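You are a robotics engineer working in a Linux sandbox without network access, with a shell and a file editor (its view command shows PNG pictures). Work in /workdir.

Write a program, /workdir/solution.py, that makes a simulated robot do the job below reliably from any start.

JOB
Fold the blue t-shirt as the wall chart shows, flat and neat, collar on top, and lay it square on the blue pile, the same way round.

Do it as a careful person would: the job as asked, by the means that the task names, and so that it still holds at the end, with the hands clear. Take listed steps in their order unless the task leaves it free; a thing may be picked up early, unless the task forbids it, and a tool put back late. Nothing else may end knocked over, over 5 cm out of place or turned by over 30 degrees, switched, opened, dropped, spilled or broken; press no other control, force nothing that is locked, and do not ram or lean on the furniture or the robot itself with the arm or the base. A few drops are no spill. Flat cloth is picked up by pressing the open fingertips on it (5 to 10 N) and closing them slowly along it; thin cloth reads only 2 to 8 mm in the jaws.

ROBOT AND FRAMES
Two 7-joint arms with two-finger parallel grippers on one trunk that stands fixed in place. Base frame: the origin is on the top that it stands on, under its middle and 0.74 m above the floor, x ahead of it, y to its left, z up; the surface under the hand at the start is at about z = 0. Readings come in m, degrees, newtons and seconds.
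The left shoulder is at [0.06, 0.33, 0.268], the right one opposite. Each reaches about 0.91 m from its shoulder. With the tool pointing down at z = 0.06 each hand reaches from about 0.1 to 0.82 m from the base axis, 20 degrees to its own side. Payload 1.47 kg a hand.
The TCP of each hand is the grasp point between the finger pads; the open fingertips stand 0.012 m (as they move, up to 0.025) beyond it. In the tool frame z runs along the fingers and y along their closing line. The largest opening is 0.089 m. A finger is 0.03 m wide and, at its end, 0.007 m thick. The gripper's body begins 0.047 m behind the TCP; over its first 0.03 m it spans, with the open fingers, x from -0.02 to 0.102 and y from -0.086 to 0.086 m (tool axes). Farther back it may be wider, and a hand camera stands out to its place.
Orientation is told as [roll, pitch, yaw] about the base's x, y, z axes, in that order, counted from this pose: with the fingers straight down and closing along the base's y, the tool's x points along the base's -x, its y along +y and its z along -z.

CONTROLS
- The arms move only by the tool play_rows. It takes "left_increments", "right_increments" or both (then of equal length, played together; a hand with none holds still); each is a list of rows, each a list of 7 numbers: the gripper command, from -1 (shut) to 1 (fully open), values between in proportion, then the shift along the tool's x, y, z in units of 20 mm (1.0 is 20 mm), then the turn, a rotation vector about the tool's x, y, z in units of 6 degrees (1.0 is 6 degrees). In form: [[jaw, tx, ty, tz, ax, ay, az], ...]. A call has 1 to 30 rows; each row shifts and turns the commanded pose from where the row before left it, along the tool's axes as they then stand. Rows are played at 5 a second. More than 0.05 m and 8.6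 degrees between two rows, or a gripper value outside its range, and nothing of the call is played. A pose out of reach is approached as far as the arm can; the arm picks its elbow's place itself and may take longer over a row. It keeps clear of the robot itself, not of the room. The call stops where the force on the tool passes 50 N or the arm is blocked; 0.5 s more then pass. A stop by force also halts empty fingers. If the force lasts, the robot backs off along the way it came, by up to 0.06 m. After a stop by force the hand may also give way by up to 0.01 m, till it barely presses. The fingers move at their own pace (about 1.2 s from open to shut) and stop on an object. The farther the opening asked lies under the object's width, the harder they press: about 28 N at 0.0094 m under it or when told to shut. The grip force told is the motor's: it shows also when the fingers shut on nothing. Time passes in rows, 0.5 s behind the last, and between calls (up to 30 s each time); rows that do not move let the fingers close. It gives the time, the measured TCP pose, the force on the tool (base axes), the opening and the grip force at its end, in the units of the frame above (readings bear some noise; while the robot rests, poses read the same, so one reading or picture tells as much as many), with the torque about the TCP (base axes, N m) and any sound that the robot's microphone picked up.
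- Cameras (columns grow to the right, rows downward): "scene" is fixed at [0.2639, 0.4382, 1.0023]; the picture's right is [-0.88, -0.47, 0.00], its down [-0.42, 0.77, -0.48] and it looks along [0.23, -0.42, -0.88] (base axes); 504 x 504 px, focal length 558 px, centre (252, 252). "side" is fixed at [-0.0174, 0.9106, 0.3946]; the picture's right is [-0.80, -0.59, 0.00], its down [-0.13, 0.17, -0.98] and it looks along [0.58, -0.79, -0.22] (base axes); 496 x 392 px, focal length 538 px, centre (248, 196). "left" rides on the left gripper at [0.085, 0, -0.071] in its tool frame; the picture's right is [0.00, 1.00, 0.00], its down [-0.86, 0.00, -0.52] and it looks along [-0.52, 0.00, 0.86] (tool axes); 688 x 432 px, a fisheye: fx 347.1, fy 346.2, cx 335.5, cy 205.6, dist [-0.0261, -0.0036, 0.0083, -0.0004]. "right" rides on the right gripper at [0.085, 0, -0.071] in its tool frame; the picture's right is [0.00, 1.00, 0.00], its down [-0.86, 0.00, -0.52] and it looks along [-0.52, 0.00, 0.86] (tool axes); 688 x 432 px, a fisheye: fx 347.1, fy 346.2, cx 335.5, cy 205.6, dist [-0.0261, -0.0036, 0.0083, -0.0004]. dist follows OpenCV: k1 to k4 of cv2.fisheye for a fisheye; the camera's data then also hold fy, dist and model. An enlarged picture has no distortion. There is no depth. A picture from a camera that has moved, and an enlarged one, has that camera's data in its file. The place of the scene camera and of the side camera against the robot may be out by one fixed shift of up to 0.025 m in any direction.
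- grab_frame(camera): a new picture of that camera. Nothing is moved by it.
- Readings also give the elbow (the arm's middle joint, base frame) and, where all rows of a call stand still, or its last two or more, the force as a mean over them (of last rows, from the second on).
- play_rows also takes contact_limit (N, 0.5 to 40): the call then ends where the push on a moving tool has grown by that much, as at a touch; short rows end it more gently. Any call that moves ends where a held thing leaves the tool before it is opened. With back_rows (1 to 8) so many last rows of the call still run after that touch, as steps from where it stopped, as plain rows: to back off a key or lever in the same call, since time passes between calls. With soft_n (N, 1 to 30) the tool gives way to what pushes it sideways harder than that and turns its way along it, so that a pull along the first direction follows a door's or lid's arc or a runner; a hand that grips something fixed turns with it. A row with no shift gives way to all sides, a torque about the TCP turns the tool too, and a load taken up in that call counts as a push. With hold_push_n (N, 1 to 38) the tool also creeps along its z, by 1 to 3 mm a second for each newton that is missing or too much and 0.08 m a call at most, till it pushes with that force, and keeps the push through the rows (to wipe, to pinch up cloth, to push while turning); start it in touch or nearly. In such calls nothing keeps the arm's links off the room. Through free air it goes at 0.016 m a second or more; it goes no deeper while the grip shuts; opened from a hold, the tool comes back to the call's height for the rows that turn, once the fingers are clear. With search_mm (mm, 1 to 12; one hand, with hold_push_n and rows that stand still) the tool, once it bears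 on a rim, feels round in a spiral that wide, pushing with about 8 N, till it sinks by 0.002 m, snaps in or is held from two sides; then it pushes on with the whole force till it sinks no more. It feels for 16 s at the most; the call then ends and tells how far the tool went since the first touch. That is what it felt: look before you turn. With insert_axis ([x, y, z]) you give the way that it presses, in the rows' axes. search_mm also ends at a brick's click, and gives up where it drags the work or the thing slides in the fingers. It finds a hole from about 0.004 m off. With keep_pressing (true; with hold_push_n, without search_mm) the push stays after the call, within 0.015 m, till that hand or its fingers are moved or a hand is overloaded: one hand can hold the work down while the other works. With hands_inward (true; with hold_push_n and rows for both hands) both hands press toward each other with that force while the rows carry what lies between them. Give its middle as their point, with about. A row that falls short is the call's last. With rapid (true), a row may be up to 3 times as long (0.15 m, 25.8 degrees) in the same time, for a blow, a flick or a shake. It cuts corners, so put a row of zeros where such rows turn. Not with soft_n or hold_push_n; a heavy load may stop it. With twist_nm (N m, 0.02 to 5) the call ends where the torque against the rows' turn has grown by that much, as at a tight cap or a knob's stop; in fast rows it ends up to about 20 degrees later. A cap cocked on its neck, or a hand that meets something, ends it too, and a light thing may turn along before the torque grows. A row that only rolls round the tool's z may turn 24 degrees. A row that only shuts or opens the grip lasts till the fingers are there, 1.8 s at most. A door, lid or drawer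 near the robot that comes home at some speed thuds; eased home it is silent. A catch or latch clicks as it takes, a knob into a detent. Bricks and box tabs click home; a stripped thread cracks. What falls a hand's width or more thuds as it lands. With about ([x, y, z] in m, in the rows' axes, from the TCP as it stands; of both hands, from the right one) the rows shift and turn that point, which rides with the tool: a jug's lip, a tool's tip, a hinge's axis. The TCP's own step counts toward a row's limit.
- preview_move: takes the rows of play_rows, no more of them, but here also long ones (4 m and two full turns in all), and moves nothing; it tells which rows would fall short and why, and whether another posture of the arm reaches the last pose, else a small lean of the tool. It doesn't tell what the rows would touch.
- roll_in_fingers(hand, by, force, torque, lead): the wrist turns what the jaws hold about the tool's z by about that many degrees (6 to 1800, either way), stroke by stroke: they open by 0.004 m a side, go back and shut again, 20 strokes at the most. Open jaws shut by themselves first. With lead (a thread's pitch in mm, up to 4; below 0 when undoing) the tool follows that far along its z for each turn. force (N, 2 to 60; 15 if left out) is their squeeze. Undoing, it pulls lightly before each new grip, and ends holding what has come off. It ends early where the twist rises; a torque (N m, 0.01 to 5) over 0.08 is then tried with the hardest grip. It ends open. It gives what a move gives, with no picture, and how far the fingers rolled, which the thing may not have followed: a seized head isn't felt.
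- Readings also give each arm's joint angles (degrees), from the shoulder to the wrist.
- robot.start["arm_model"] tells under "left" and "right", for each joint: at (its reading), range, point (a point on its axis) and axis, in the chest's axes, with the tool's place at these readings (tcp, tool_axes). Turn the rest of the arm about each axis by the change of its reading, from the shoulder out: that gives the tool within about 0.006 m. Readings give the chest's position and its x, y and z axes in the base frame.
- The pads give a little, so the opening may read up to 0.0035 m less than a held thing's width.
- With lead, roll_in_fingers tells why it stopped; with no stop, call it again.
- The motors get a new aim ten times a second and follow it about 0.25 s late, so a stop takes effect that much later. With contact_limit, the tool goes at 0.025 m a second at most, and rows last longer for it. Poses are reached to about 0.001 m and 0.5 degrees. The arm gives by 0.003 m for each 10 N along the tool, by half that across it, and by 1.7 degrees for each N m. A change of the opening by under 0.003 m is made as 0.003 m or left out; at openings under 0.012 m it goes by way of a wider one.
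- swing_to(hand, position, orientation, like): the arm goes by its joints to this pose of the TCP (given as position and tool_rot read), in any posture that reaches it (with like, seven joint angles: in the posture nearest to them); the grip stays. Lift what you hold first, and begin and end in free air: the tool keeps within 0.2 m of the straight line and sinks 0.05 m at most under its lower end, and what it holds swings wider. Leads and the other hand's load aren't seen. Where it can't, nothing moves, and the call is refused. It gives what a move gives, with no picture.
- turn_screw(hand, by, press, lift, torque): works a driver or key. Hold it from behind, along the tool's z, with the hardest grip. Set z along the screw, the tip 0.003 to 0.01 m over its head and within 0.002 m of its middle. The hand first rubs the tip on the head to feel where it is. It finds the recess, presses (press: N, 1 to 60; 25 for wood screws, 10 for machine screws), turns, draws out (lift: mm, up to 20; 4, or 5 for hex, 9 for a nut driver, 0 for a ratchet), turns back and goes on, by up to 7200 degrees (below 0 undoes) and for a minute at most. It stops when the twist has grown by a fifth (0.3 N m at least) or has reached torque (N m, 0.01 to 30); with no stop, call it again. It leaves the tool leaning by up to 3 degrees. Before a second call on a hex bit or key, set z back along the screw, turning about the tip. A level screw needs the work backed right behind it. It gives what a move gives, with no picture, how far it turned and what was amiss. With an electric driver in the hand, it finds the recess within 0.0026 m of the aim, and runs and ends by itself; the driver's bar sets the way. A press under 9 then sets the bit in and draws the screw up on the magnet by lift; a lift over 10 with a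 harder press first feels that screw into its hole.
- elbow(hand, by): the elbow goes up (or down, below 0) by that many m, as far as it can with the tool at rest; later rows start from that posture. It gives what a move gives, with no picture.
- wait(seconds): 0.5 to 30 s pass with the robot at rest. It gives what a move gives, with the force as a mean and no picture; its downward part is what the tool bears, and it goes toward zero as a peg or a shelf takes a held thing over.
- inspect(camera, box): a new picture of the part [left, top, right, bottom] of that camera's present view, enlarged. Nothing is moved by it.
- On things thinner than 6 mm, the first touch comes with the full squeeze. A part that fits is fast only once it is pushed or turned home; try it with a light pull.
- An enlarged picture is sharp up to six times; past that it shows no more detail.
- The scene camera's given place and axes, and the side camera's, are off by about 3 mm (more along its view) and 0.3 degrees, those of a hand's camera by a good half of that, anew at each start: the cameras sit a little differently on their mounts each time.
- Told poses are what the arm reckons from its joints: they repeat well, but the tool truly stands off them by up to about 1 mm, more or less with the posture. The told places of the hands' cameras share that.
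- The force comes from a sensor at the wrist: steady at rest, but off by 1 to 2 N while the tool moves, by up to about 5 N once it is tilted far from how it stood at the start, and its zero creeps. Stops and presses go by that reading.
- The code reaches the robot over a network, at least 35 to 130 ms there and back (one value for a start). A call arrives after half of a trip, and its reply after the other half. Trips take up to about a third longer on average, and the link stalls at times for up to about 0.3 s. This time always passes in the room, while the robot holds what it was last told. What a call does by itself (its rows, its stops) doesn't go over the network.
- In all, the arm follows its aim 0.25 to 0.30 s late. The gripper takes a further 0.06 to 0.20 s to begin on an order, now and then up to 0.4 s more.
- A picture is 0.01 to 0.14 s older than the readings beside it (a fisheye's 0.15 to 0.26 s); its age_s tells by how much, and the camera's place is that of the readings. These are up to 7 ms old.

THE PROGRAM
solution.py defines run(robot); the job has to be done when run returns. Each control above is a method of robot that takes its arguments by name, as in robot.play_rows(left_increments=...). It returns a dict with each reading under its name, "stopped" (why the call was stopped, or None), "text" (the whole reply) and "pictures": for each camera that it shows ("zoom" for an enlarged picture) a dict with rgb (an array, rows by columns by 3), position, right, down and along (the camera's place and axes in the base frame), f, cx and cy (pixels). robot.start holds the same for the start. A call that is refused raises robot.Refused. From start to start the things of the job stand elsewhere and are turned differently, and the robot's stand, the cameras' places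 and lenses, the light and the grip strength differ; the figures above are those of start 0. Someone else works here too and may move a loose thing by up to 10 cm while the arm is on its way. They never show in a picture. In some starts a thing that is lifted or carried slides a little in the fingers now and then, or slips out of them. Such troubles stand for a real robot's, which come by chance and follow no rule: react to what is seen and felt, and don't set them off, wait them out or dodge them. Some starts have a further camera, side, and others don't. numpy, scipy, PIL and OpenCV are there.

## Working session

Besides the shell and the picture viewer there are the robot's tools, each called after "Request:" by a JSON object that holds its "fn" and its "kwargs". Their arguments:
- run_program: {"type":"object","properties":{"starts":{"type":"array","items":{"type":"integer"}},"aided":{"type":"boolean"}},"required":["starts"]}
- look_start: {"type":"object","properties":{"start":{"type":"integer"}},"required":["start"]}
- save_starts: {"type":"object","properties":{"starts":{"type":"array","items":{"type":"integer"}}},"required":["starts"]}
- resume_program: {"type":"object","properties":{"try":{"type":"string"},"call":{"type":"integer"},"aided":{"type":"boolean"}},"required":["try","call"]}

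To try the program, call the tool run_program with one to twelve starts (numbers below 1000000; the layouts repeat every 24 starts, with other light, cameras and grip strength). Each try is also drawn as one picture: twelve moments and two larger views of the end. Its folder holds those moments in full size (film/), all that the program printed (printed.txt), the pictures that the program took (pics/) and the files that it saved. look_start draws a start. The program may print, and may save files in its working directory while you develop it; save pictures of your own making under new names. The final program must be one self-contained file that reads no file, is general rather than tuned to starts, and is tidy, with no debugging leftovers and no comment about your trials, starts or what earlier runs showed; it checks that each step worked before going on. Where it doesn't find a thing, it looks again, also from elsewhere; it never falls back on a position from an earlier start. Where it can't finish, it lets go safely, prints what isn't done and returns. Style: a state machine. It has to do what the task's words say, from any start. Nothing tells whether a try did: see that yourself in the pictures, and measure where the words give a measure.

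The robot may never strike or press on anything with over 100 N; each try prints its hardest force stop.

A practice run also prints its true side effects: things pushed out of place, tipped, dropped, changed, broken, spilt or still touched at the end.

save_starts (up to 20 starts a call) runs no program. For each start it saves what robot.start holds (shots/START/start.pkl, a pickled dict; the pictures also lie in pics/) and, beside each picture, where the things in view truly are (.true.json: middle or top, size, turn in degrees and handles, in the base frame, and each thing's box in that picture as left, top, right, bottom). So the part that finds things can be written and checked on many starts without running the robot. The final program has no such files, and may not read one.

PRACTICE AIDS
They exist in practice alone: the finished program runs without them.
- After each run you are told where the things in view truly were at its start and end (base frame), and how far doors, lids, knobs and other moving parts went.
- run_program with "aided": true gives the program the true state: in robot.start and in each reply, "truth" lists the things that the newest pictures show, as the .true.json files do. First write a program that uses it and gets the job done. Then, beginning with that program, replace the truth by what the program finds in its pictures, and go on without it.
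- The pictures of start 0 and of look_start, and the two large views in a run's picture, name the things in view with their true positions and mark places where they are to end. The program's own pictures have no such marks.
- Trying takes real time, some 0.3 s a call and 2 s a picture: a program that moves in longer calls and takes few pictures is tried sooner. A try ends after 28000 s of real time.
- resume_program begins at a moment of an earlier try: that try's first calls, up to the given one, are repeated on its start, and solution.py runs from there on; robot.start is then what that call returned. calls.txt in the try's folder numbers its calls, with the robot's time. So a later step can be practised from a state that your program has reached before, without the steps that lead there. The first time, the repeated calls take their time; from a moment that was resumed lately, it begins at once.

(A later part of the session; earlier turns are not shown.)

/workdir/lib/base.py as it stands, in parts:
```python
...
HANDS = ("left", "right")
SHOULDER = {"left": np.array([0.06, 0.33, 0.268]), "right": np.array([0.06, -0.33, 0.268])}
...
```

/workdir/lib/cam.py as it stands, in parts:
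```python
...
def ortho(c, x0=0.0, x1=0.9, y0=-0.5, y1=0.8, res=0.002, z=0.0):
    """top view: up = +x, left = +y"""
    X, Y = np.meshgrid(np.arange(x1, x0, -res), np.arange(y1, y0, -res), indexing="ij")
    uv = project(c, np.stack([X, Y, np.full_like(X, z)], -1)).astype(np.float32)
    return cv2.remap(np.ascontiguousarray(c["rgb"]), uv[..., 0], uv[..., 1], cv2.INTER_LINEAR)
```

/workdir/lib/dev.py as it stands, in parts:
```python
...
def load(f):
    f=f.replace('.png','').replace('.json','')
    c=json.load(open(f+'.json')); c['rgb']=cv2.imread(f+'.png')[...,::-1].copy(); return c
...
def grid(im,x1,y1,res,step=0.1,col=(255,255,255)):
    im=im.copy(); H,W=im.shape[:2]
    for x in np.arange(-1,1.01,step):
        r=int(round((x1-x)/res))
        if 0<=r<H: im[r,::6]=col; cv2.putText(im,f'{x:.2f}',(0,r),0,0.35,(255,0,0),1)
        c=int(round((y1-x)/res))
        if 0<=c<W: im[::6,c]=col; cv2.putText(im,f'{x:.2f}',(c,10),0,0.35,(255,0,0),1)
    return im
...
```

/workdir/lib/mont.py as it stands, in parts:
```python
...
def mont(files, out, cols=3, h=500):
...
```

Request:
{"fn": "run_program", "kwargs": {"starts": [0,1,2,4,6,8,11,16,19,20,21,22]}}

```text
start 0: the program ran to its end; ended at 15 s after 79 calls; force stops 0; side effects: none; picture: runs/007_start0/film.png
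truly, at the start (base frame, m): blue t-shirt middle [0.367, 0.143, 0.022], its own corners (two of the hem, then the upper outer ends) [[0.368, 0.174, 0.001], [0.345, 0.155, 0.002], [0.385, 0.087, 0.001], [0.284, 0.175, 0.006]], the middle of its top edge [0.448, 0.139, 0.012], 25% lying open; folded blue t-shirt middle [0.416, -0.092, 0.031], turned -121.0 degrees; folded blue t-shirt middle [0.424, -0.09, 0.01], turned -124.0 degrees; star paperweight middle [0.205, 0.521, 0.008], turned -82.0 degrees; teal mailer right lid wing middle [0.263, 0.732, 0.002], turned to 0.0 degrees (shut 90.0, open 0.0); heart paperweight middle [0.113, 0.521, 0.008], turned -100.0 degrees; minute hand middle [0.396, -0.326, 0.004], turned -82.0 degrees; mailer leaflet middle [0.557, 0.846, 0.133], turned -90.0 degrees
truly, at the end (base frame, m): blue t-shirt middle [0.367, 0.143, 0.022], its own corners (two of the hem, then the upper outer ends) [[0.368, 0.174, 0.001], [0.345, 0.155, 0.002], [0.385, 0.087, 0.001], [0.284, 0.175, 0.006]], the middle of its top edge [0.448, 0.139, 0.012], 25% lying open; folded blue t-shirt middle [0.416, -0.092, 0.031], turned -121.0 degrees; folded blue t-shirt middle [0.424, -0.09, 0.01], turned -124.0 degrees; small hour marker middle [0.303, -0.322, 0.012], turned -90.0 degrees; large hour marker middle [0.258, -0.322, 0.012], turned -90.0 degrees; small hour marker middle [0.213, -0.322, 0.012], turned -90.0 degrees; minute hand middle [0.396, -0.326, 0.004], turned -82.0 degrees; small hour marker middle [0.303, -0.367, 0.012], turned -90.0 degrees; small hour marker middle [0.258, -0.367, 0.012], turned -90.0 degrees; large hour marker middle [0.213, -0.367, 0.012], turned -90.0 degrees; marker holder middle [0.258, -0.389, 0.004], turned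 -90.0 degrees; large hour marker middle [0.303, -0.412, 0.012], turned -90.0 degrees; hour hand middle [0.387, -0.392, 0.004], turned -82.0 degrees; small hour marker middle [0.258, -0.412, 0.012], turned -90.0 degrees; star paperweight middle [0.205, 0.521, 0.008], turned -82.0 degrees; small hour marker middle [0.213, -0.412, 0.012], turned -90.0 degrees
truly, parts that move: teal mailer right lid wing turns from 90 (shut) to 0 (open) degrees: 0 at the start, 0 to 0 on the way, 0 at the end

start 1: the program ran to its end; ended at 14 s after 79 calls; force stops 0; side effects: none; picture: runs/007_start1/film.png
truly, at the start (base frame, m): blue t-shirt middle [0.223, 0.091, 0.022], its own corners (two of the hem, then the upper outer ends) [[0.204, 0.115, 0.001], [0.198, 0.086, 0.002], [0.272, 0.059, 0.001], [0.139, 0.063, 0.006]], the middle of its top edge [0.288, 0.14, 0.012], 25% lying open; folded blue t-shirt middle [0.488, -0.092, 0.031], turned -21.0 degrees; folded blue t-shirt middle [0.488, -0.082, 0.01], turned -23.0 degrees; minute hand middle [0.616, -0.269, 0.004], turned -37.0 degrees; small hour marker middle [0.548, -0.331, 0.012], turned -45.0 degrees; large hour marker middle [0.516, -0.363, 0.012], turned -45.0 degrees
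truly, at the end (base frame, m): blue t-shirt middle [0.223, 0.091, 0.022], its own corners (two of the hem, then the upper outer ends) [[0.204, 0.115, 0.001], [0.198, 0.086, 0.002], [0.272, 0.059, 0.001], [0.139, 0.063, 0.006]], the middle of its top edge [0.288, 0.14, 0.012], 25% lying open; folded blue t-shirt middle [0.488, -0.092, 0.031], turned -21.0 degrees; folded blue t-shirt middle [0.488, -0.082, 0.01], turned -23.0 degrees; small hour marker middle [0.548, -0.331, 0.012], turned -45.0 degrees; large hour marker middle [0.516, -0.363, 0.012], turned -45.0 degrees

start 2: the program ran to its end; ended at 12 s after 79 calls; force stops 0; side effects: none; picture: runs/007_start2/film.png
truly, at the start (base frame, m): blue t-shirt middle [0.26, 0.074, 0.022], its own corners (two of the hem, then the upper outer ends) [[0.231, 0.085, 0.001], [0.241, 0.057, 0.002], [0.318, 0.072, 0.001], [0.202, 0.007, 0.006]], the middle of its top edge [0.29, 0.149, 0.012], 25% lying open; folded blue t-shirt middle [0.538, -0.122, 0.031], turned -57.0 degrees; folded blue t-shirt middle [0.546, -0.116, 0.01], turned -59.0 degrees; small hour marker middle [0.548, -0.331, 0.012], turned -45.0 degrees; minute hand middle [0.616, -0.269, 0.004], turned -37.0 degrees; large hour marker middle [0.516, -0.363, 0.012], turned -45.0 degrees
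truly, at the end (base frame, m): blue t-shirt middle [0.26, 0.074, 0.022], its own corners (two of the hem, then the upper outer ends) [[0.231, 0.085, 0.001], [0.241, 0.057, 0.002], [0.318, 0.072, 0.001], [0.202, 0.007, 0.006]], the middle of its top edge [0.29, 0.149, 0.012], 25% lying open; folded blue t-shirt middle [0.538, -0.122, 0.031], turned -57.0 degrees; folded blue t-shirt middle [0.546, -0.116, 0.01], turned -59.0 degrees; small hour marker middle [0.548, -0.331, 0.012], turned -45.0 degrees; large hour marker middle [0.516, -0.363, 0.012], turned -45.0 degrees

start 4: the program ran to its end; ended at 20 s after 79 calls; force stops 0; side effects: none; picture: runs/007_start4/film.png
truly, at the start (base frame, m): blue t-shirt middle [0.335, 0.138, 0.022], its own corners (two of the hem, then the upper outer ends) [[0.336, 0.169, 0.001], [0.313, 0.15, 0.002], [0.352, 0.082, 0.001], [0.252, 0.17, 0.006]], the middle of its top edge [0.416, 0.134, 0.012], 24% lying open; folded blue t-shirt middle [0.266, -0.102, 0.031], turned -86.0 degrees; folded blue t-shirt middle [0.278, -0.096, 0.01], turned -89.0 degrees; star paperweight middle [0.155, 0.521, 0.008], turned -82.0 degrees; heart paperweight middle [0.063, 0.521, 0.008], turned -100.0 degrees
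truly, at the end (base frame, m): blue t-shirt middle [0.335, 0.138, 0.022], its own corners (two of the hem, then the upper outer ends) [[0.336, 0.169, 0.001], [0.313, 0.15, 0.002], [0.352, 0.082, 0.001], [0.252, 0.17, 0.006]], the middle of its top edge [0.416, 0.134, 0.012], 24% lying open; folded blue t-shirt middle [0.266, -0.102, 0.031], turned -86.0 degrees; folded blue t-shirt middle [0.278, -0.096, 0.01], turned -89.0 degrees; small hour marker middle [0.253, -0.321, 0.012], turned -90.0 degrees; large hour marker middle [0.208, -0.321, 0.012], turned -90.0 degrees; minute hand middle [0.346, -0.326, 0.004], turned -82.0 degrees; small hour marker middle [0.163, -0.321, 0.012], turned -90.0 degrees; small hour marker middle [0.253, -0.366, 0.012], turned -90.0 degrees; small hour marker middle [0.208, -0.366, 0.012], turned -90.0 degrees; large hour marker middle [0.163, -0.366, 0.012], turned -90.0 degrees; hour hand middle [0.337, -0.392, 0.004], turned -82.0 degrees; marker holder middle [0.208, -0.389, 0.004], turned -90.0 degrees; large hour marker middle [0.253, -0.411, 0.012], turned -90.0 degrees; small hour marker middle [0.208, -0.411, 0.012], turned -90.0 degrees; small hour marker middle [0.163, -0.411, 0.012], turned -90.0 degrees; star paperweight middle [0.155, 0.521, 0.008], turned -82.0 degrees

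start 6: the program ran to its end; ended at 14 s after 79 calls; force stops 0; side effects: none; picture: runs/007_start6/film.png
truly, at the start (base frame, m): blue t-shirt middle [0.451, 0.229, 0.022], its own corners (two of the hem, then the upper outer ends) [[0.442, 0.259, 0.001], [0.426, 0.234, 0.002], [0.485, 0.182, 0.001], [0.362, 0.234, 0.006]], the middle of its top edge [0.529, 0.251, 0.012], 24% lying open; star paperweight middle [0.255, 0.521, 0.008], turned -82.0 degrees; folded blue t-shirt middle [0.248, -0.057, 0.031], turned -95.0 degrees; folded blue t-shirt middle [0.258, -0.06, 0.01], turned -98.0 degrees; heart paperweight middle [0.163, 0.521, 0.008], turned -100.0 degrees; teal mailer right lid wing middle [0.312, 0.732, 0.002], turned to 0.0 degrees (shut 90.0, open 0.0); teal mailer right back ear middle [0.214, 0.723, 0.002], turned to 0.0 degrees (shut 90.0, open 0.0); teal mailer right inner wall middle [0.118, 0.632, 0.002], turned to 0.0 degrees (shut 90.0, open 0.0); teal mailer right wall top middle [0.118, 0.671, 0.002], turned to 0.0 degrees (shut 90.0, open 0.0); mailer leaflet middle [0.606, 0.846, 0.133], turned -90.0 degrees; teal mailer tuck flap middle [0.405, 0.846, 0.002], turned to -0.0 degrees (shut 90.0, open 0.0)
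truly, at the end (base frame, m): blue t-shirt middle [0.451, 0.229, 0.022], its own corners (two of the hem, then the upper outer ends) [[0.442, 0.259, 0.001], [0.426, 0.234, 0.002], [0.485, 0.182, 0.001], [0.362, 0.234, 0.006]], the middle of its top edge [0.529, 0.251, 0.012], 24% lying open; folded blue t-shirt middle [0.248, -0.057, 0.031], turned -95.0 degrees; folded blue t-shirt middle [0.258, -0.06, 0.01], turned -98.0 degrees; large hour marker middle [0.308, -0.321, 0.012], turned -90.0 degrees; small hour marker middle [0.263, -0.321, 0.012], turned -90.0 degrees; small hour marker middle [0.353, -0.321, 0.012], turned -90.0 degrees; small hour marker middle [0.308, -0.366, 0.012], turned -90.0 degrees; large hour marker middle [0.263, -0.366, 0.012], turned -90.0 degrees; small hour marker middle [0.353, -0.366, 0.012], turned -90.0 degrees; minute hand middle [0.446, -0.326, 0.004], turned -82.0 degrees; marker holder middle [0.308, -0.389, 0.004], turned -90.0 degrees; star paperweight middle [0.255, 0.521, 0.008], turned -82.0 degrees; small hour marker middle [0.308, -0.411, 0.012], turned -90.0 degrees; small hour marker middle [0.263, -0.411, 0.012], turned -90.0 degrees; large hour marker middle [0.353, -0.411, 0.012], turned -90.0 degrees; hour hand middle [0.437, -0.392, 0.004], turned -82.0 degrees
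truly, parts that move: teal mailer right lid wing turns from 90 (shut) to 0 (open) degrees: 0 at the start, 0 to 0 on the way, 0 at the end; teal mailer right back ear turns from 90 (shut) to 0 (open) degrees: 0 at the start, 0 to 0 on the way, 0 at the end; teal mailer right inner wall turns from 90 (shut) to 0 (open) degrees: 0 at the start, 0 to 0 on the way, 0 at the end; teal mailer right wall top turns from 90 (shut) to 0 (open) degrees: 0 at the start, 0 to 0 on the way, 0 at the end; teal mailer tuck flap turns from 90 (shut) to 0 (open) degrees: -0 at the start, -0 to -0 on the way, -0 at the end

start 8: the program ran to its end; ended at 16 s after 79 calls; force stops 0; side effects: none; picture: runs/007_start8/film.png
truly, at the start (base frame, m): blue t-shirt middle [0.342, 0.313, 0.022], its own corners (two of the hem, then the upper outer ends) [[0.35, 0.344, 0.001], [0.323, 0.33, 0.002], [0.347, 0.256, 0.001], [0.269, 0.363, 0.006]], the middle of its top edge [0.42, 0.292, 0.012], 25% lying open; folded blue t-shirt middle [0.234, 0.021, 0.031], turned -66.0 degrees; star paperweight middle [0.255, 0.621, 0.008], turned -82.0 degrees; folded blue t-shirt middle [0.241, 0.028, 0.01], turned -68.0 degrees; minute hand middle [0.446, -0.226, 0.004], turned -82.0 degrees; small hour marker middle [0.353, -0.222, 0.012], turned -90.0 degrees; large hour marker middle [0.308, -0.222, 0.012], turned -90.0 degrees; heart paperweight middle [0.163, 0.621, 0.008], turned -100.0 degrees; small hour marker middle [0.353, -0.267, 0.012], turned -90.0 degrees; small hour marker middle [0.263, -0.222, 0.012], turned -90.0 degrees; hour hand middle [0.437, -0.292, 0.004], turned -82.0 degrees; small hour marker middle [0.308, -0.267, 0.012], turned -90.0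 degrees; large hour marker middle [0.353, -0.312, 0.012], turned -90.0 degrees; large hour marker middle [0.263, -0.267, 0.012], turned -90.0 degrees; marker holder middle [0.308, -0.289, 0.004], turned -90.0 degrees; small hour marker middle [0.308, -0.312, 0.012], turned -90.0 degrees
truly, at the end (base frame, m): blue t-shirt middle [0.342, 0.313, 0.022], its own corners (two of the hem, then the upper outer ends) [[0.35, 0.344, 0.001], [0.323, 0.33, 0.002], [0.347, 0.256, 0.001], [0.269, 0.363, 0.006]], the middle of its top edge [0.42, 0.292, 0.012], 25% lying open; folded blue t-shirt middle [0.234, 0.021, 0.031], turned -66.0 degrees; large hour marker middle [0.308, -0.222, 0.012], turned -90.0 degrees; small hour marker middle [0.263, -0.222, 0.012], turned -90.0 degrees; small hour marker middle [0.353, -0.222, 0.012], turned -90.0 degrees; folded blue t-shirt middle [0.241, 0.028, 0.01], turned -68.0 degrees; small hour marker middle [0.308, -0.267, 0.012], turned -90.0 degrees; large hour marker middle [0.263, -0.267, 0.012], turned -90.0 degrees; small hour marker middle [0.353, -0.267, 0.012], turned -90.0 degrees; minute hand middle [0.446, -0.226, 0.004], turned -82.0 degrees; marker holder middle [0.308, -0.289, 0.004], turned -90.0 degrees; small hour marker middle [0.308, -0.312, 0.012], turned -90.0 degrees; small hour marker middle [0.263, -0.312, 0.012], turned -90.0 degrees; large hour marker middle [0.353, -0.312, 0.012], turned -90.0 degrees; hour hand middle [0.437, -0.292, 0.004], turned -82.0 degrees; large hour marker middle [0.308, -0.357, 0.012], turned -90.0 degrees

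start 11: the program ran to its end; ended at 12 s after 79 calls; force stops 0; side effects: none; picture: runs/007_start11/film.png
truly, at the start (base frame, m): blue t-shirt middle [0.244, 0.118, 0.022], its own corners (two of the hem, then the upper outer ends) [[0.227, 0.144, 0.001], [0.218, 0.116, 0.002], [0.288, 0.081, 0.001], [0.157, 0.1, 0.006]], the middle of its top edge [0.313, 0.159, 0.012], 25% lying open; folded blue t-shirt middle [0.286, -0.261, 0.031], turned -98.0 degrees; folded blue t-shirt middle [0.296, -0.264, 0.01], turned -101.0 degrees; mailer leaflet middle [0.406, 0.746, 0.133], turned -90.0 degrees; star paperweight middle [0.055, 0.421, 0.008], turned -82.0 degrees
truly, at the end (base frame, m): blue t-shirt middle [0.244, 0.118, 0.022], its own corners (two of the hem, then the upper outer ends) [[0.227, 0.144, 0.001], [0.218, 0.116, 0.002], [0.288, 0.081, 0.001], [0.157, 0.1, 0.006]], the middle of its top edge [0.313, 0.159, 0.012], 25% lying open; folded blue t-shirt middle [0.286, -0.261, 0.031], turned -98.0 degrees; folded blue t-shirt middle [0.296, -0.264, 0.01], turned -101.0 degrees; star paperweight middle [0.055, 0.421, 0.008], turned -82.0 degrees; minute hand middle [0.246, -0.426, 0.004], turned -82.0 degrees

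start 16: the program ran to its end; ended at 12 s after 79 calls; force stops 0; side effects: none; picture: runs/007_start16/film.png
truly, at the start (base frame, m): blue t-shirt middle [0.215, 0.015, 0.022], its own corners (two of the hem, then the upper outer ends) [[0.192, 0.036, 0.001], [0.191, 0.006, 0.002], [0.268, -0.008, 0.001], [0.137, -0.026, 0.006]], the middle of its top edge [0.271, 0.074, 0.012], 24% lying open; folded blue t-shirt middle [0.489, -0.086, 0.031], turned -72.0 degrees; folded blue t-shirt middle [0.492, -0.077, 0.01], turned -74.0 degrees
truly, at the end (base frame, m): blue t-shirt middle [0.215, 0.015, 0.022], its own corners (two of the hem, then the upper outer ends) [[0.192, 0.036, 0.001], [0.191, 0.006, 0.002], [0.268, -0.008, 0.001], [0.137, -0.026, 0.006]], the middle of its top edge [0.271, 0.074, 0.012], 24% lying open; folded blue t-shirt middle [0.489, -0.086, 0.031], turned -72.0 degrees; folded blue t-shirt middle [0.492, -0.077, 0.01], turned -74.0 degrees; small hour marker middle [0.548, -0.331, 0.012], turned -45.0 degrees; large hour marker middle [0.516, -0.363, 0.012], turned -45.0 degrees

start 19: the program ran to its end; ended at 13 s after 79 calls; force stops 0; side effects: none; picture: runs/007_start19/film.png
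truly, at the start (base frame, m): blue t-shirt middle [0.448, 0.094, 0.022], its own corners (two of the hem, then the upper outer ends) [[0.442, 0.125, 0.001], [0.423, 0.102, 0.002], [0.476, 0.044, 0.001], [0.36, 0.109, 0.006]], the middle of its top edge [0.527, 0.108, 0.012], 25% lying open; folded blue t-shirt middle [0.253, -0.094, 0.031], turned -84.0 degrees; folded blue t-shirt middle [0.265, -0.086, 0.01], turned -87.0 degrees; star paperweight middle [0.255, 0.471, 0.008], turned -82.0 degrees; heart paperweight middle [0.163, 0.471, 0.008], turned -100.0 degrees; small hour marker middle [0.353, -0.371, 0.012], turned -90.0 degrees; large hour marker middle [0.308, -0.371, 0.012], turned -90.0 degrees; minute hand middle [0.446, -0.376, 0.004], turned -82.0 degrees; small hour marker middle [0.263, -0.371, 0.012], turned -90.0 degrees; small hour marker middle [0.353, -0.416, 0.012], turned -90.0 degrees; small hour marker middle [0.308, -0.416, 0.012], turned -90.0 degrees
truly, at the end (base frame, m): blue t-shirt middle [0.448, 0.094, 0.022], its own corners (two of the hem, then the upper outer ends) [[0.442, 0.125, 0.001], [0.423, 0.102, 0.002], [0.476, 0.044, 0.001], [0.36, 0.109, 0.006]], the middle of its top edge [0.527, 0.108, 0.012], 25% lying open; folded blue t-shirt middle [0.253, -0.094, 0.031], turned -84.0 degrees; folded blue t-shirt middle [0.265, -0.086, 0.01], turned -87.0 degrees; star paperweight middle [0.255, 0.471, 0.008], turned -82.0 degrees; large hour marker middle [0.308, -0.371, 0.012], turned -90.0 degrees; small hour marker middle [0.263, -0.371, 0.012], turned -90.0 degrees; small hour marker middle [0.353, -0.371, 0.012], turned -90.0 degrees; heart paperweight middle [0.163, 0.471, 0.008], turned -100.0 degrees; small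 hour marker middle [0.308, -0.416, 0.012], turned -90.0 degrees; minute hand middle [0.446, -0.376, 0.004], turned -82.0 degrees; large hour marker middle [0.263, -0.416, 0.012], turned -90.0 degrees; small hour marker middle [0.353, -0.416, 0.012], turned -90.0 degrees

start 20: the program ran to its end; ended at 18 s after 79 calls; force stops 0; side effects: none; picture: runs/007_start20/film.png
truly, at the start (base frame, m): blue t-shirt middle [0.418, 0.215, 0.022], its own corners (two of the hem, then the upper outer ends) [[0.422, 0.246, 0.001], [0.397, 0.23, 0.002], [0.43, 0.159, 0.001], [0.339, 0.255, 0.006]], the middle of its top edge [0.498, 0.204, 0.012], 24% lying open; folded blue t-shirt middle [0.393, -0.13, 0.031], turned -59.0 degrees; folded blue t-shirt middle [0.398, -0.125, 0.01], turned -61.0 degrees; star paperweight middle [0.255, 0.521, 0.008], turned -82.0 degrees; heart paperweight middle [0.163, 0.521, 0.008], turned -100.0 degrees
truly, at the end (base frame, m): blue t-shirt middle [0.418, 0.215, 0.022], its own corners (two of the hem, then the upper outer ends) [[0.422, 0.246, 0.001], [0.397, 0.23, 0.002], [0.43, 0.159, 0.001], [0.339, 0.255, 0.006]], the middle of its top edge [0.498, 0.204, 0.012], 24% lying open; folded blue t-shirt middle [0.393, -0.13, 0.031], turned -59.0 degrees; folded blue t-shirt middle [0.398, -0.125, 0.01], turned -61.0 degrees; large hour marker middle [0.308, -0.322, 0.012], turned -90.0 degrees; small hour marker middle [0.263, -0.322, 0.012], turned -90.0 degrees; small hour marker middle [0.353, -0.322, 0.012], turned -90.0 degrees; small hour marker middle [0.308, -0.367, 0.012], turned -90.0 degrees; large hour marker middle [0.263, -0.367, 0.012], turned -90.0 degrees; small hour marker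 middle [0.353, -0.367, 0.012], turned -90.0 degrees; minute hand middle [0.446, -0.326, 0.004], turned -82.0 degrees; marker holder middle [0.308, -0.389, 0.004], turned -90.0 degrees; star paperweight middle [0.255, 0.521, 0.008], turned -82.0 degrees; small hour marker middle [0.308, -0.412, 0.012], turned -90.0 degrees; small hour marker middle [0.263, -0.412, 0.012], turned -90.0 degrees; large hour marker middle [0.353, -0.412, 0.012], turned -90.0 degrees; hour hand middle [0.437, -0.392, 0.004], turned -82.0 degrees

start 21: the program ran to its end; ended at 19 s after 79 calls; force stops 0; side effects: none; picture: runs/007_start21/film.png
truly, at the start (base frame, m): blue t-shirt middle [0.393, 0.111, 0.022], its own corners (two of the hem, then the upper outer ends) [[0.393, 0.143, 0.001], [0.371, 0.123, 0.002], [0.412, 0.057, 0.001], [0.31, 0.142, 0.006]], the middle of its top edge [0.474, 0.11, 0.012], 24% lying open; folded blue t-shirt middle [0.289, -0.093, 0.031], turned -105.0 degrees; folded blue t-shirt middle [0.299, -0.093, 0.01], turned -107.0 degrees; star paperweight middle [0.205, 0.471, 0.008], turned -82.0 degrees; heart paperweight middle [0.113, 0.471, 0.008], turned -100.0 degrees
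truly, at the end (base frame, m): blue t-shirt middle [0.393, 0.111, 0.022], its own corners (two of the hem, then the upper outer ends) [[0.393, 0.143, 0.001], [0.371, 0.123, 0.002], [0.412, 0.057, 0.001], [0.31, 0.142, 0.006]], the middle of its top edge [0.474, 0.11, 0.012], 24% lying open; folded blue t-shirt middle [0.289, -0.093, 0.031], turned -105.0 degrees; folded blue t-shirt middle [0.299, -0.093, 0.01], turned -107.0 degrees; small hour marker middle [0.303, -0.372, 0.012], turned -90.0 degrees; star paperweight middle [0.205, 0.471, 0.008], turned -82.0 degrees; large hour marker middle [0.258, -0.372, 0.012], turned -90.0 degrees; small hour marker middle [0.213, -0.372, 0.012], turned -90.0 degrees; minute hand middle [0.396, -0.376, 0.004], turned -82.0 degrees; heart paperweight middle [0.113, 0.471, 0.008], turned -100.0 degrees; small hour marker middle [0.303, -0.417, 0.012], turned -90.0 degrees; small hour marker middle [0.258, -0.417, 0.012], turned -90.0 degrees; large hour marker middle [0.213, -0.417, 0.012], turned -90.0 degrees

start 22: the program ran to its end; ended at 17 s after 79 calls; force stops 0; side effects: none; picture: runs/007_start22/film.png
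truly, at the start (base frame, m): blue t-shirt middle [0.35, 0.035, 0.022], its own corners (two of the hem, then the upper outer ends) [[0.346, 0.066, 0.001], [0.326, 0.044, 0.002], [0.375, -0.017, 0.001], [0.263, 0.055, 0.006]], the middle of its top edge [0.43, 0.044, 0.012], 24% lying open; folded blue t-shirt middle [0.371, -0.184, 0.031], turned -87.0 degrees; folded blue t-shirt middle [0.382, -0.179, 0.01], turned -90.0 degrees; star paperweight middle [0.155, 0.421, 0.008], turned -82.0 degrees
truly, at the end (base frame, m): blue t-shirt middle [0.35, 0.035, 0.022], its own corners (two of the hem, then the upper outer ends) [[0.346, 0.066, 0.001], [0.326, 0.044, 0.002], [0.375, -0.017, 0.001], [0.263, 0.055, 0.006]], the middle of its top edge [0.43, 0.044, 0.012], 24% lying open; folded blue t-shirt middle [0.371, -0.184, 0.031], turned -87.0 degrees; folded blue t-shirt middle [0.382, -0.179, 0.01], turned -90.0 degrees; star paperweight middle [0.155, 0.421, 0.008], turned -82.0 degrees; heart paperweight middle [0.063, 0.421, 0.008], turned -100.0 degrees; small hour marker middle [0.253, -0.421, 0.012], turned -90.0 degrees; large hour marker middle [0.208, -0.421, 0.012], turned -90.0 degrees; minute hand middle [0.346, -0.426, 0.004], turned -82.0 degrees
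```

```bash
cd /workdir; ls runs/007_start0/pics; cat > t.py <<'E'
from lib.dev import *
ims=[]
for s in [0,1,8,11,16,22]:
    fs=sorted(glob.glob(f'runs/007_start{s}/pics/*.png')); fs=[f for f in fs if '000_' not in f]
    for f in fs[:3]:
        c=load(f); ims.append(grid(ortho(c,-0.05,0.85,-0.5,0.7,0.004),0.85,0.7,0.004)[...,::-1].copy())
mont(ims,'v/a.png',6,225)
import collections,re
D=sum([json.load(open(f)) for f in glob.glob('runs/007_*/prev.json')],[])
C=collections.Counter(re.sub(r'[-\d.]+','#',d['text'])[:330] for d in D)
for k,v in C.most_common(12): print(v,k,'\n')
E
python3 t.py
```

```text
000_left.json
000_left.png
000_right.json
000_right.png
000_scene.json
000_scene.png
000_side.json
000_side.png
005_left.json
005_left.png
006_right.json
006_right.png
008_left.json
008_left.png
009_right.json
009_right.png
599 every row is in reach 

66 right hand would fall short: row # (row #: the arm is stretched; short by # m and # degrees; no clear posture reaches the last pose from here; it does with the tool turned by [#, #, #] degrees about the base axes) 

29 right hand would fall short: row # (row #: the arm is stretched; short by # m and # degrees; no clear posture reaches the last pose from here) 

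28 right hand would fall short: row #, # (row #: the arm is stretched; short by # m and # degrees; no clear posture reaches the last pose from here) 

25 left hand would fall short: row # (row #: the arm is stretched; short by # m and # degrees; no clear posture reaches the last pose from here; it does with the tool turned by [#, #, #] degrees about the base axes) 

8 right hand would fall short: row # (row #: the arm would meet the other arm; short by # m and # degrees; no clear posture reaches the last pose from here) 

7 left hand would fall short: row # (row #: the arm is stretched; short by # m and # degrees; no clear posture reaches the last pose from here) 

7 left hand would fall short: row #, # (row #: joint #, # at its end (# is at the shoulder); short by # m and # degrees; no clear posture reaches the last pose from here; it does with the tool turned by [#, #, #] degrees about the base axes) 

5 left hand would fall short: row # (row #: the arm would meet the robot's body; short by # m and # degrees; another posture of the arm reaches the last pose) 

5 left hand would fall short: row # (row #: joint #, # at its end (# is at the shoulder); short by # m and # degrees; no clear posture reaches the last pose from here; it does with the tool turned by [#, #, #] degrees about the base axes) 

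4 right hand would fall short: row # (row #: the arm would meet the robot's body; short by # m and # degrees; no clear posture reaches the last pose from here; it does with the tool turned by [#, #, #] degrees about the base axes) 

3 left hand would fall short: row # (row #: joint # at its end (# is at the shoulder); short by # m and # degrees; another posture of the arm reaches the last pose) 
```

View /workdir/v/a.png

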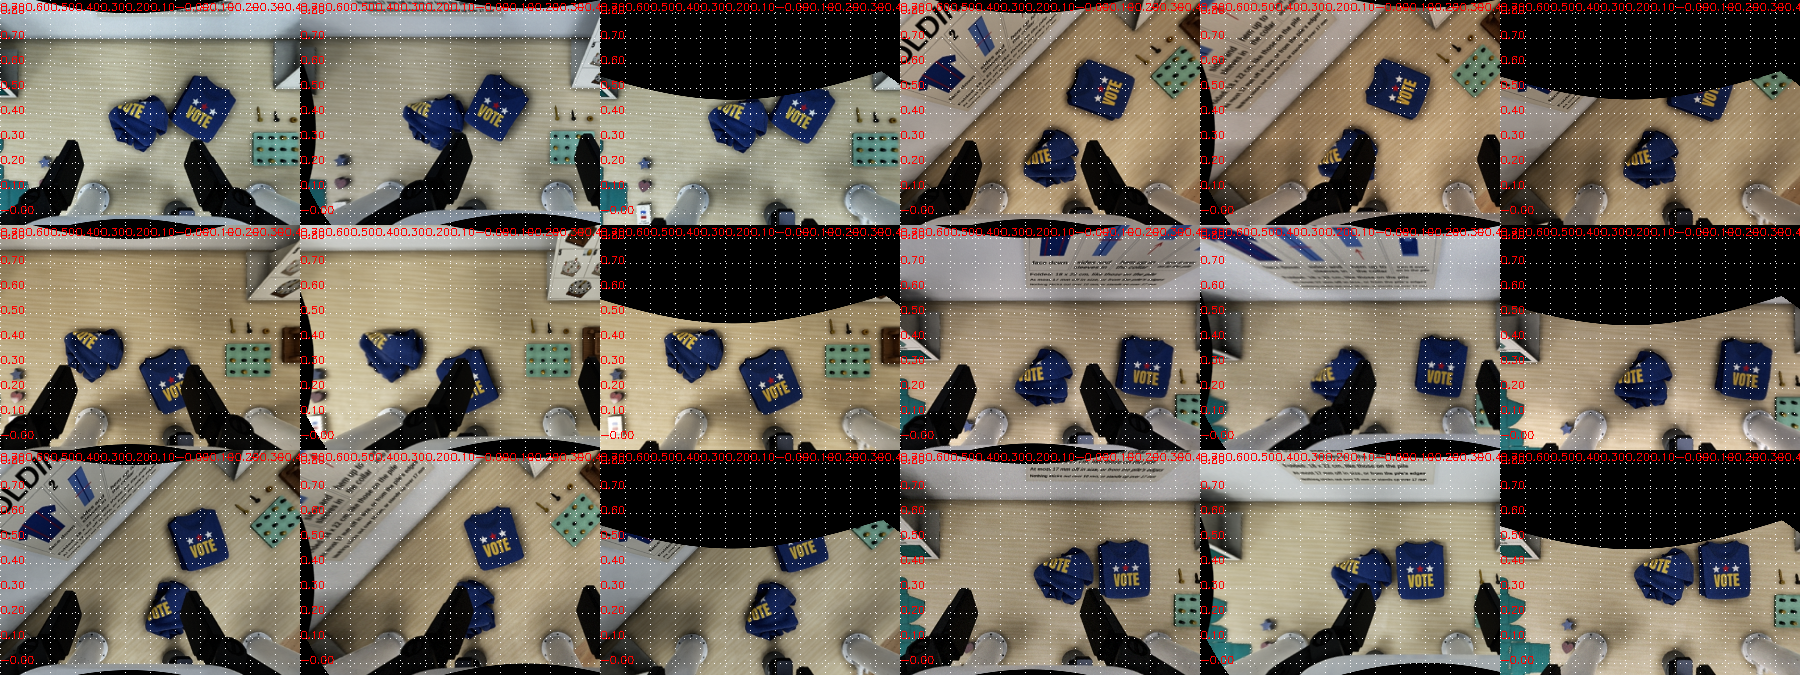

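```bash
cd /workdir; cat > lib/kin.py <<'E'
def arm_points(hand, q):
    """Shoulder, elbow, wrist, back of the hand and TCP for hand poses (rows of q), and the reach to spare."""
    q = np.asarray(q, float)
    tilt = np.radians(np.hypot(q[..., 4], q[..., 5]))[..., None]
    fingers = np.concatenate([np.radians(q[..., 4:6]) * np.sinc(tilt / np.pi), -np.cos(tilt)], -1)
    back = q[..., :3] - 0.25 * fingers
    out = back - SHOULDER[hand]
    across = out - fingers * np.sum(out * fingers, -1, keepdims=True)
    wrist = back - 0.076 * across / np.linalg.norm(across, axis=-1, keepdims=True)
    line = wrist - SHOULDER[hand]
    d = np.linalg.norm(line, axis=-1, keepdims=True)
    line = line / d
    up = np.array([0.0, 0.0, 1.0]) - line * line[..., 2:]
    along = (0.2977**2 - 0.3512**2 + d**2) / (2 * d)
    elbow = SHOULDER[hand] + line * along + up / np.linalg.norm(up, axis=-1, keepdims=True) * np.sqrt(np.maximum(0.2977**2 - along**2, 0))
    return np.stack([np.broadcast_to(SHOULDER[hand], wrist.shape), elbow, wrist, back, q[..., :3]], -2), d[..., 0]
E
cat > t.py <<'E'
from lib.dev import *
import re
exec(open('lib/kin.py').read())
D=sum([json.load(open(f)) for f in glob.glob('runs/007_*/prev.json')],[])
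def samp(P): 
    t=np.linspace(0,1,8)[:,None]
    return np.concatenate([P[i]*(1-t)+P[i+1]*t for i in range(3)]+[P[3]*(1-t*.6)+P[4]*t*.6])
rows=[]
for d in D:
    P={};dd={}
    for h in HANDS: P[h],dd[h]=arm_points(h,d['Q'][h])
    cl=np.min(np.linalg.norm(samp(P['left'])[:,None]-samp(P['right'])[None],axis=-1))
    rows.append((float(dd['left']),float(dd['right']),cl,d))
mx=np.array([max(r[0],r[1]) for r in rows]); st=np.array(['stretched' in r[3]['text'] for r in rows]); ok=np.array(['every row' in r[3]['text'] for r in rows])
print('ok max',np.sort(mx[ok])[-8:],'stretched min',np.sort(mx[st])[:8])
print('ok min d',np.sort([min(r[0],r[1]) for r,o in zip(rows,ok) if o])[:12]); print('ok cl',np.sort([r[2] for r,o in zip(rows,ok) if o])[:25])
for r in rows:
    t=r[3]['text']
    if 'every' not in t and 'stretched' not in t: print(f"{r[0]:.2f} {r[1]:.2f} cl{r[2]:.3f}", np.round(r[3]['Q']['left'][:4],2),np.round(r[3]['Q']['right'][:4],2),r[3]['ln'],t[:1],re.findall(r'\d: ([^;]*); short by ([\d.]+)',t))
E
python3 t.py | cut -c1-190
```

```text
ok max [0.648 0.648 0.648 0.65  0.65  0.651 0.653 0.653] stretched min [0.651 0.653 0.654 0.654 0.655 0.656 0.656 0.657]
ok min d [0.097 0.105 0.108 0.115 0.125 0.127 0.127 0.127 0.127 0.128 0.128 0.13 ]
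ok cl [0.037 0.045 0.052 0.057 0.059 0.06  0.063 0.067 0.068 0.077 0.078 0.079 0.08  0.08  0.081 0.084 0.089 0.089 0.09  0.09  0.092 0.093 0.093 0.094 0.094]
0.09 0.54 cl0.250 [  0.3    0.27   0.03 137.89] [  0.42   0.17   0.03 -42.11] 30 l [("the arm would meet the robot's body", '0.06')]
0.10 0.32 cl0.250 [  0.23   0.12   0.03 125.36] [  0.31   0.     0.03 -54.64] 30 l [("the arm would meet the robot's body", '0.005')]
0.08 0.58 cl0.250 [   0.26    0.19    0.03 -193.3 ] [  0.4    0.15   0.03 -13.3 ] 30 l [('joint 4 at its end (1 is at the shoulder)', '0.069')]
0.04 0.48 cl0.150 [   0.15    0.26    0.03 -212.02] [  0.28   0.18   0.03 -32.02] 0 l [('joint 2, 4 at its end (1 is at the shoulder)', '0.068')]
0.43 0.73 cl0.027 [ 0.49  0.41  0.25 11.92] [  0.34   0.38   0.25 191.92] 0 r [('the arm would meet the other arm', '0.1')]
0.30 0.45 cl0.135 [ 0.31  0.29  0.03 19.46] [  0.17   0.24   0.03 199.46] 30 r [("the arm would meet the robot's body", '0.013')]
0.34 0.59 cl0.098 [0.41 0.36 0.03 7.69] [  0.23   0.33   0.03 187.69] 15 r [("the arm would meet the robot's body", '0.086')]
0.11 0.55 cl0.202 [  0.29   0.28   0.03 141.6 ] [  0.41   0.19   0.03 -38.4 ] 15 l [("the arm would meet the robot's body", '0.018')]
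0.24 0.47 cl0.128 [ 0.37  0.37  0.03 30.56] [  0.12   0.21   0.03 210.56] 0 r [("the arm would meet the robot's body", '0.02')]
0.08 0.25 cl0.250 [ 0.21  0.22  0.03 87.  ] [  0.2    0.07   0.03 -93.  ] 30 l [('joint 4 at its end (1 is at the shoulder)', '0.053')]
0.38 0.06 cl0.250 [ 0.3  -0.07  0.03 43.36] [  0.19  -0.17   0.03 223.36] 30 r [('joint 2, 4 at its end (1 is at the shoulder)', '0.017')]
0.05 0.61 cl0.280 [   0.22    0.21    0.03 -185.86] [ 0.39  0.19  0.03 -5.86] 30 l [('joint 2, 4 at its end (1 is at the shoulder)', '0.021')]
0.05 0.51 cl0.280 [   0.17    0.18    0.03 -196.74] [  0.34   0.12   0.03 -16.74] 30 l [('joint 2, 4 at its end (1 is at the shoulder)', '0.029')]
0.05 0.64 cl0.280 [  0.2    0.32   0.03 164.76] [  0.38   0.27   0.03 -15.24] 30 l [('joint 2, 4 at its end (1 is at the shoulder)', '0.056')]
0.10 0.58 cl0.250 [  0.27   0.37   0.03 136.55] [  0.38   0.27   0.03 -43.45] 30 l [('joint 2, 4 at its end (1 is at the shoulder)', '0.078')]
0.09 0.43 cl0.150 [  0.2    0.23   0.03 131.9 ] [  0.3    0.12   0.03 -48.1 ] 0 l [('joint 4, 7 at its end (1 is at the shoulder)', '0.043')]
0.36 0.04 cl0.281 [ 0.32 -0.07  0.03 58.63] [   0.16   -0.33    0.03 -121.37] 30 r [("the arm would meet the robot's body", '0.078')]
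0.32 0.59 cl0.026 [ 0.3   0.42  0.03 21.43] [  0.19   0.37   0.03 201.43] 30 l [('the arm would meet the other arm', '0.063'), ('the arm would meet the other arm', '0.026')]
0.08 0.57 cl0.232 [   0.26    0.24    0.03 -200.15] [  0.43   0.17   0.03 -20.15] 15 l [("the arm would meet the robot's body", '0.038')]
0.49 0.65 cl0.082 [ 0.57  0.29  0.25 37.57] [  0.48   0.22   0.25 217.57] 0 r [('the arm would meet the other arm', '0.007')]
0.30 0.41 cl0.276 [   0.12   -0.05    0.03 -187.06] [ 0.42 -0.09  0.03 -7.06] 15 l [("the arm would meet the robot's body", '0.021')]
0.29 0.60 cl0.102 [ 0.32  0.48  0.03 42.87] [  0.21   0.38   0.03 222.87] 15 r [("the arm would meet the robot's body", '0.126')]
0.12 0.37 cl0.202 [  0.25   0.17   0.03 122.74] [  0.33   0.04   0.03 -57.26] 15 l [('joint 4, 7 at its end (1 is at the shoulder)', '0.009')]
0.06 0.51 cl0.147 [   0.16    0.24    0.03 -193.24] [  0.3    0.2    0.03 -13.24] 0 l [('joint 2, 4 at its end (1 is at the shoulder)', '0.052')]
0.21 0.08 cl0.352 [ 0.23  0.04  0.03 88.3 ] [  0.22  -0.26   0.03 -91.7 ] 15 r [('joint 2, 4 at its end (1 is at the shoulder)', '0.041')]
0.62 0.02 cl0.215 [ 0.4  -0.21  0.03 10.98] [  0.11  -0.27   0.03 190.98] 30 r [('joint 2, 4 at its end (1 is at the shoulder)', '0.05')]
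0.05 0.42 cl0.352 [  0.2    0.22   0.03 133.97] [  0.41   0.01   0.03 -46.03] 15 l [('joint 4, 7 at its end (1 is at the shoulder)', '0.073')]
0.41 0.32 cl0.173 [   0.09   -0.17    0.03 -192.15] [  0.38  -0.24   0.03 -12.15] 15 l [('the arm would meet the other arm', '0.007')]
0.39 0.09 cl0.202 [ 0.22 -0.17  0.03 89.09] [  0.21  -0.32   0.03 -90.91] 15 r [('joint 2, 4 at its end (1 is at the shoulder)', '0.05')]
0.24 0.59 cl0.063 [ 0.37  0.35  0.03 12.03] [  0.23   0.32   0.03 192.03] 0 r [("the arm would meet the robot's body", '0.027')]
0.56 0.07 cl0.202 [ 0.37 -0.19  0.03  9.91] [  0.22  -0.22   0.03 189.91] 15 r [('joint 4 at its end (1 is at the shoulder)', '0.044')]
0.06 0.56 cl0.232 [  0.19   0.39   0.03 135.98] [  0.32   0.27   0.03 -44.02] 15 l [('joint 2, 4 at its end (1 is at the shoulder)', '0.021')]
0.08 0.47 cl0.260 [  0.13   0.42   0.03 126.84] [  0.31   0.18   0.03 -53.16] 15 l [('joint 2, 4 at its end (1 is at the shoulder)', '0.049')]
0.08 0.26 cl0.352 [ 0.2   0.33  0.03 91.04] [  0.21   0.03   0.03 -88.96] 15 l [('joint 2, 4 at its end (1 is at the shoulder)', '0.044')]
0.20 0.57 cl0.033 [ 0.26  0.4   0.03 24.79] [  0.15   0.34   0.03 204.79] 15 l [('the arm would meet the other arm', '0.035'), ('the arm would meet the other arm', '0.023')]
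0.33 0.70 cl0.022 [ 0.35  0.43  0.25 15.68] [  0.21   0.39   0.25 195.68] 0 r [('the arm would meet the other arm', '0.062')]
0.27 0.13 cl0.352 [ 0.35  0.15  0.03 59.27] [   0.2    -0.11    0.03 -120.73] 15 r [("the arm would meet the robot's body", '0.008')]
0.33 0.68 cl0.039 [ 0.34  0.47  0.25 38.83] [  0.22   0.37   0.25 218.83] 0 r [('the arm would meet the other arm', '0.062')]
0.27 0.06 cl0.300 [ 0.23  0.03  0.03 78.76] [   0.17   -0.26    0.03 -101.24] 0 r [('joint 2, 4 at its end (1 is at the shoulder)', '0.048')]
0.09 0.33 cl0.250 [   0.18    0.11    0.03 -223.77] [  0.29   0.     0.03 -43.77] 30 l [('joint 2, 4 at its end (1 is at the shoulder)', '0.015')]
0.56 0.44 cl0.087 [   0.43   -0.19    0.03 -202.31] [  0.57  -0.24   0.03 -22.31] 0 l [('the arm would meet the other arm', '0.029')]
0.28 0.65 cl0.012 [ 0.3   0.37  0.25 13.91] [  0.18   0.34   0.25 193.91] 0 r [('the arm would meet the other arm', '0.057')]
0.01 0.44 cl0.202 [  0.19   0.27   0.03 130.28] [  0.28   0.16   0.03 -49.72] 15 l [('joint 2, 4 at its end (1 is at the shoulder)', '0.02')]
0.28 0.61 cl0.030 [0.28 0.32 0.25 5.67] [  0.14   0.31   0.25 185.67] 0 r [('the arm would meet the other arm', '0.036')]
0.43 0.61 cl0.023 [ 0.36  0.38  0.25 10.44] [  0.21   0.35   0.25 190.44] 30 r [('the arm would meet the other arm', '0.106')]
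0.09 0.33 cl0.202 [   0.19    0.14    0.03 -231.74] [  0.29   0.03   0.03 -51.74] 15 l [("the arm would meet the robot's body", '0.032')]
0.08 0.30 cl0.250 [ 0.21  0.26  0.03 95.71] [  0.23   0.11   0.03 -84.29] 30 l [('joint 2, 4 at its end (1 is at the shoulder)', '0.064')]
0.04 0.61 cl0.089 [   0.13    0.29    0.03 -180.72] [ 0.28  0.29  0.03 -0.72] 15 l [('joint 2, 4 at its end (1 is at the shoulder)', '0.042')]
0.05 0.55 cl0.220 [  0.2    0.37   0.03 139.05] [  0.29   0.29   0.03 -40.95] 30 l [("the arm would meet the robot's body", '0.065')]
0.24 0.45 cl0.157 [ 0.24  0.42  0.03 61.63] [  0.17   0.29   0.03 241.63] 30 r [("the arm would meet the robot's body", '0.037')]
0.39 0.54 cl0.052 [ 0.26  0.47  0.25 46.99] [  0.14   0.34   0.25 226.99] 30 r [('the arm would meet the other arm', '0.08')]
0.34 0.62 cl0.026 [ 0.31  0.45  0.03 17.65] [  0.17   0.4    0.03 197.65] 30 l [('the arm would meet the other arm', '0.082'), ('the arm would meet the other arm', '0.064')]
0.41 0.05 cl0.280 [ 0.33 -0.09  0.03 48.57] [   0.21   -0.23    0.03 -131.43] 30 r [('joint 2, 4 at its end (1 is at the shoulder)', '0.027')]
0.13 0.30 cl0.300 [  0.18   0.16   0.03 124.44] [  0.35  -0.08   0.03 -55.56] 0 l [("the arm would meet the robot's body", '0.007')]
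0.43 0.07 cl0.400 [ 0.43  0.04  0.03 46.23] [   0.23   -0.18    0.03 -133.77] 30 r [("the arm would meet the robot's body", '0.018')]
0.23 0.68 cl0.088 [ 0.33  0.46  0.03 11.06] [  0.16   0.42   0.03 191.06] 0 l [('the arm would meet the other arm', '0.084'), ('the arm would meet the other arm', '0.049')]
0.08 0.43 cl0.150 [  0.19   0.25   0.03 128.42] [  0.28   0.13   0.03 -51.58] 0 l [('joint 4, 7 at its end (1 is at the shoulder)', '0.049')]
0.59 0.58 cl0.056 [   0.54   -0.13    0.03 -181.21] [ 0.69 -0.13  0.03 -1.21] 0 l [('the arm would meet the other arm', '0.077')]
0.39 0.07 cl0.296 [ 0.34 -0.04  0.03 27.27] [  0.07  -0.18   0.03 207.27] 0 r [('joint 2, 4 at its end (1 is at the shoulder)', '0.043')]
0.43 0.08 cl0.280 [ 0.37 -0.04  0.03 38.99] [  0.23  -0.15   0.03 218.99] 30 r [("the arm would meet the robot's body", '0.06')]
0.31 0.64 cl0.028 [0.34 0.35 0.25 9.24] [  0.2    0.33   0.25 189.24] 0 r [('the arm would meet the other arm', '0.018')]
0.37 0.63 cl0.037 [0.36 0.41 0.03 6.46] [  0.21   0.39   0.03 186.46] 30 l [('the arm would meet the other arm', '0.036'), ("the arm would meet the robot's body", '0.025')]
0.50 0.06 cl0.202 [ 0.36 -0.16  0.03 39.13] [   0.24   -0.26    0.03 -140.87] 15 r [('joint 4, 7 at its end (1 is at the shoulder)', '0.066')]
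0.09 0.38 cl0.172 [   0.21    0.17    0.03 -226.35] [  0.29   0.08   0.03 -46.35] 15 l [('joint 4 at its end (1 is at the shoulder)', '0.038')]
0.28 0.57 cl0.062 [ 0.39  0.44  0.03 24.03] [  0.12   0.32   0.03 204.03] 0 l [('the arm would meet the other arm', '0.053'), ('the arm would meet the other arm', '0.131')]
0.01 0.56 cl0.352 [   0.09    0.24    0.03 -190.6 ] [  0.38   0.19   0.03 -10.6 ] 15 l [('joint 4 at its end (1 is at the shoulder)', '0.049')]
0.14 0.60 cl0.280 [  0.13   0.46   0.03 140.41] [  0.27   0.35   0.03 -39.59] 30 l [("the arm would meet the robot's body", '0.087')]
0.21 0.61 cl0.218 [  0.16   0.38   0.25 146.18] [  0.4    0.21   0.25 -33.82] 30 l [("the arm would meet the robot's body", '0.022')]
0.26 0.46 cl0.127 [ 0.27  0.33  0.03 25.68] [  0.14   0.26   0.03 205.68] 30 r [("the arm would meet the robot's body", '0.041')]
0.03 0.59 cl0.400 [   0.13    0.21    0.03 -191.67] [  0.42   0.15   0.03 -11.67] 30 l [('joint 2, 4 at its end (1 is at the shoulder)', '0.049')]
0.10 0.52 cl0.250 [  0.2    0.39   0.03 128.09] [  0.29   0.27   0.03 -51.91] 30 l [('joint 2, 4 at its end (1 is at the shoulder)', '0.035')]
0.46 0.30 cl0.141 [   0.14   -0.21    0.03 -184.69] [ 0.29 -0.22  0.03 -4.69] 30 l [('the arm would meet the other arm', '0.064')]
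0.45 0.46 cl0.091 [   0.34   -0.04    0.25 -197.04] [  0.46  -0.08   0.25 -17.04] 0 l [('the arm would meet the other arm', '0.008')]
```

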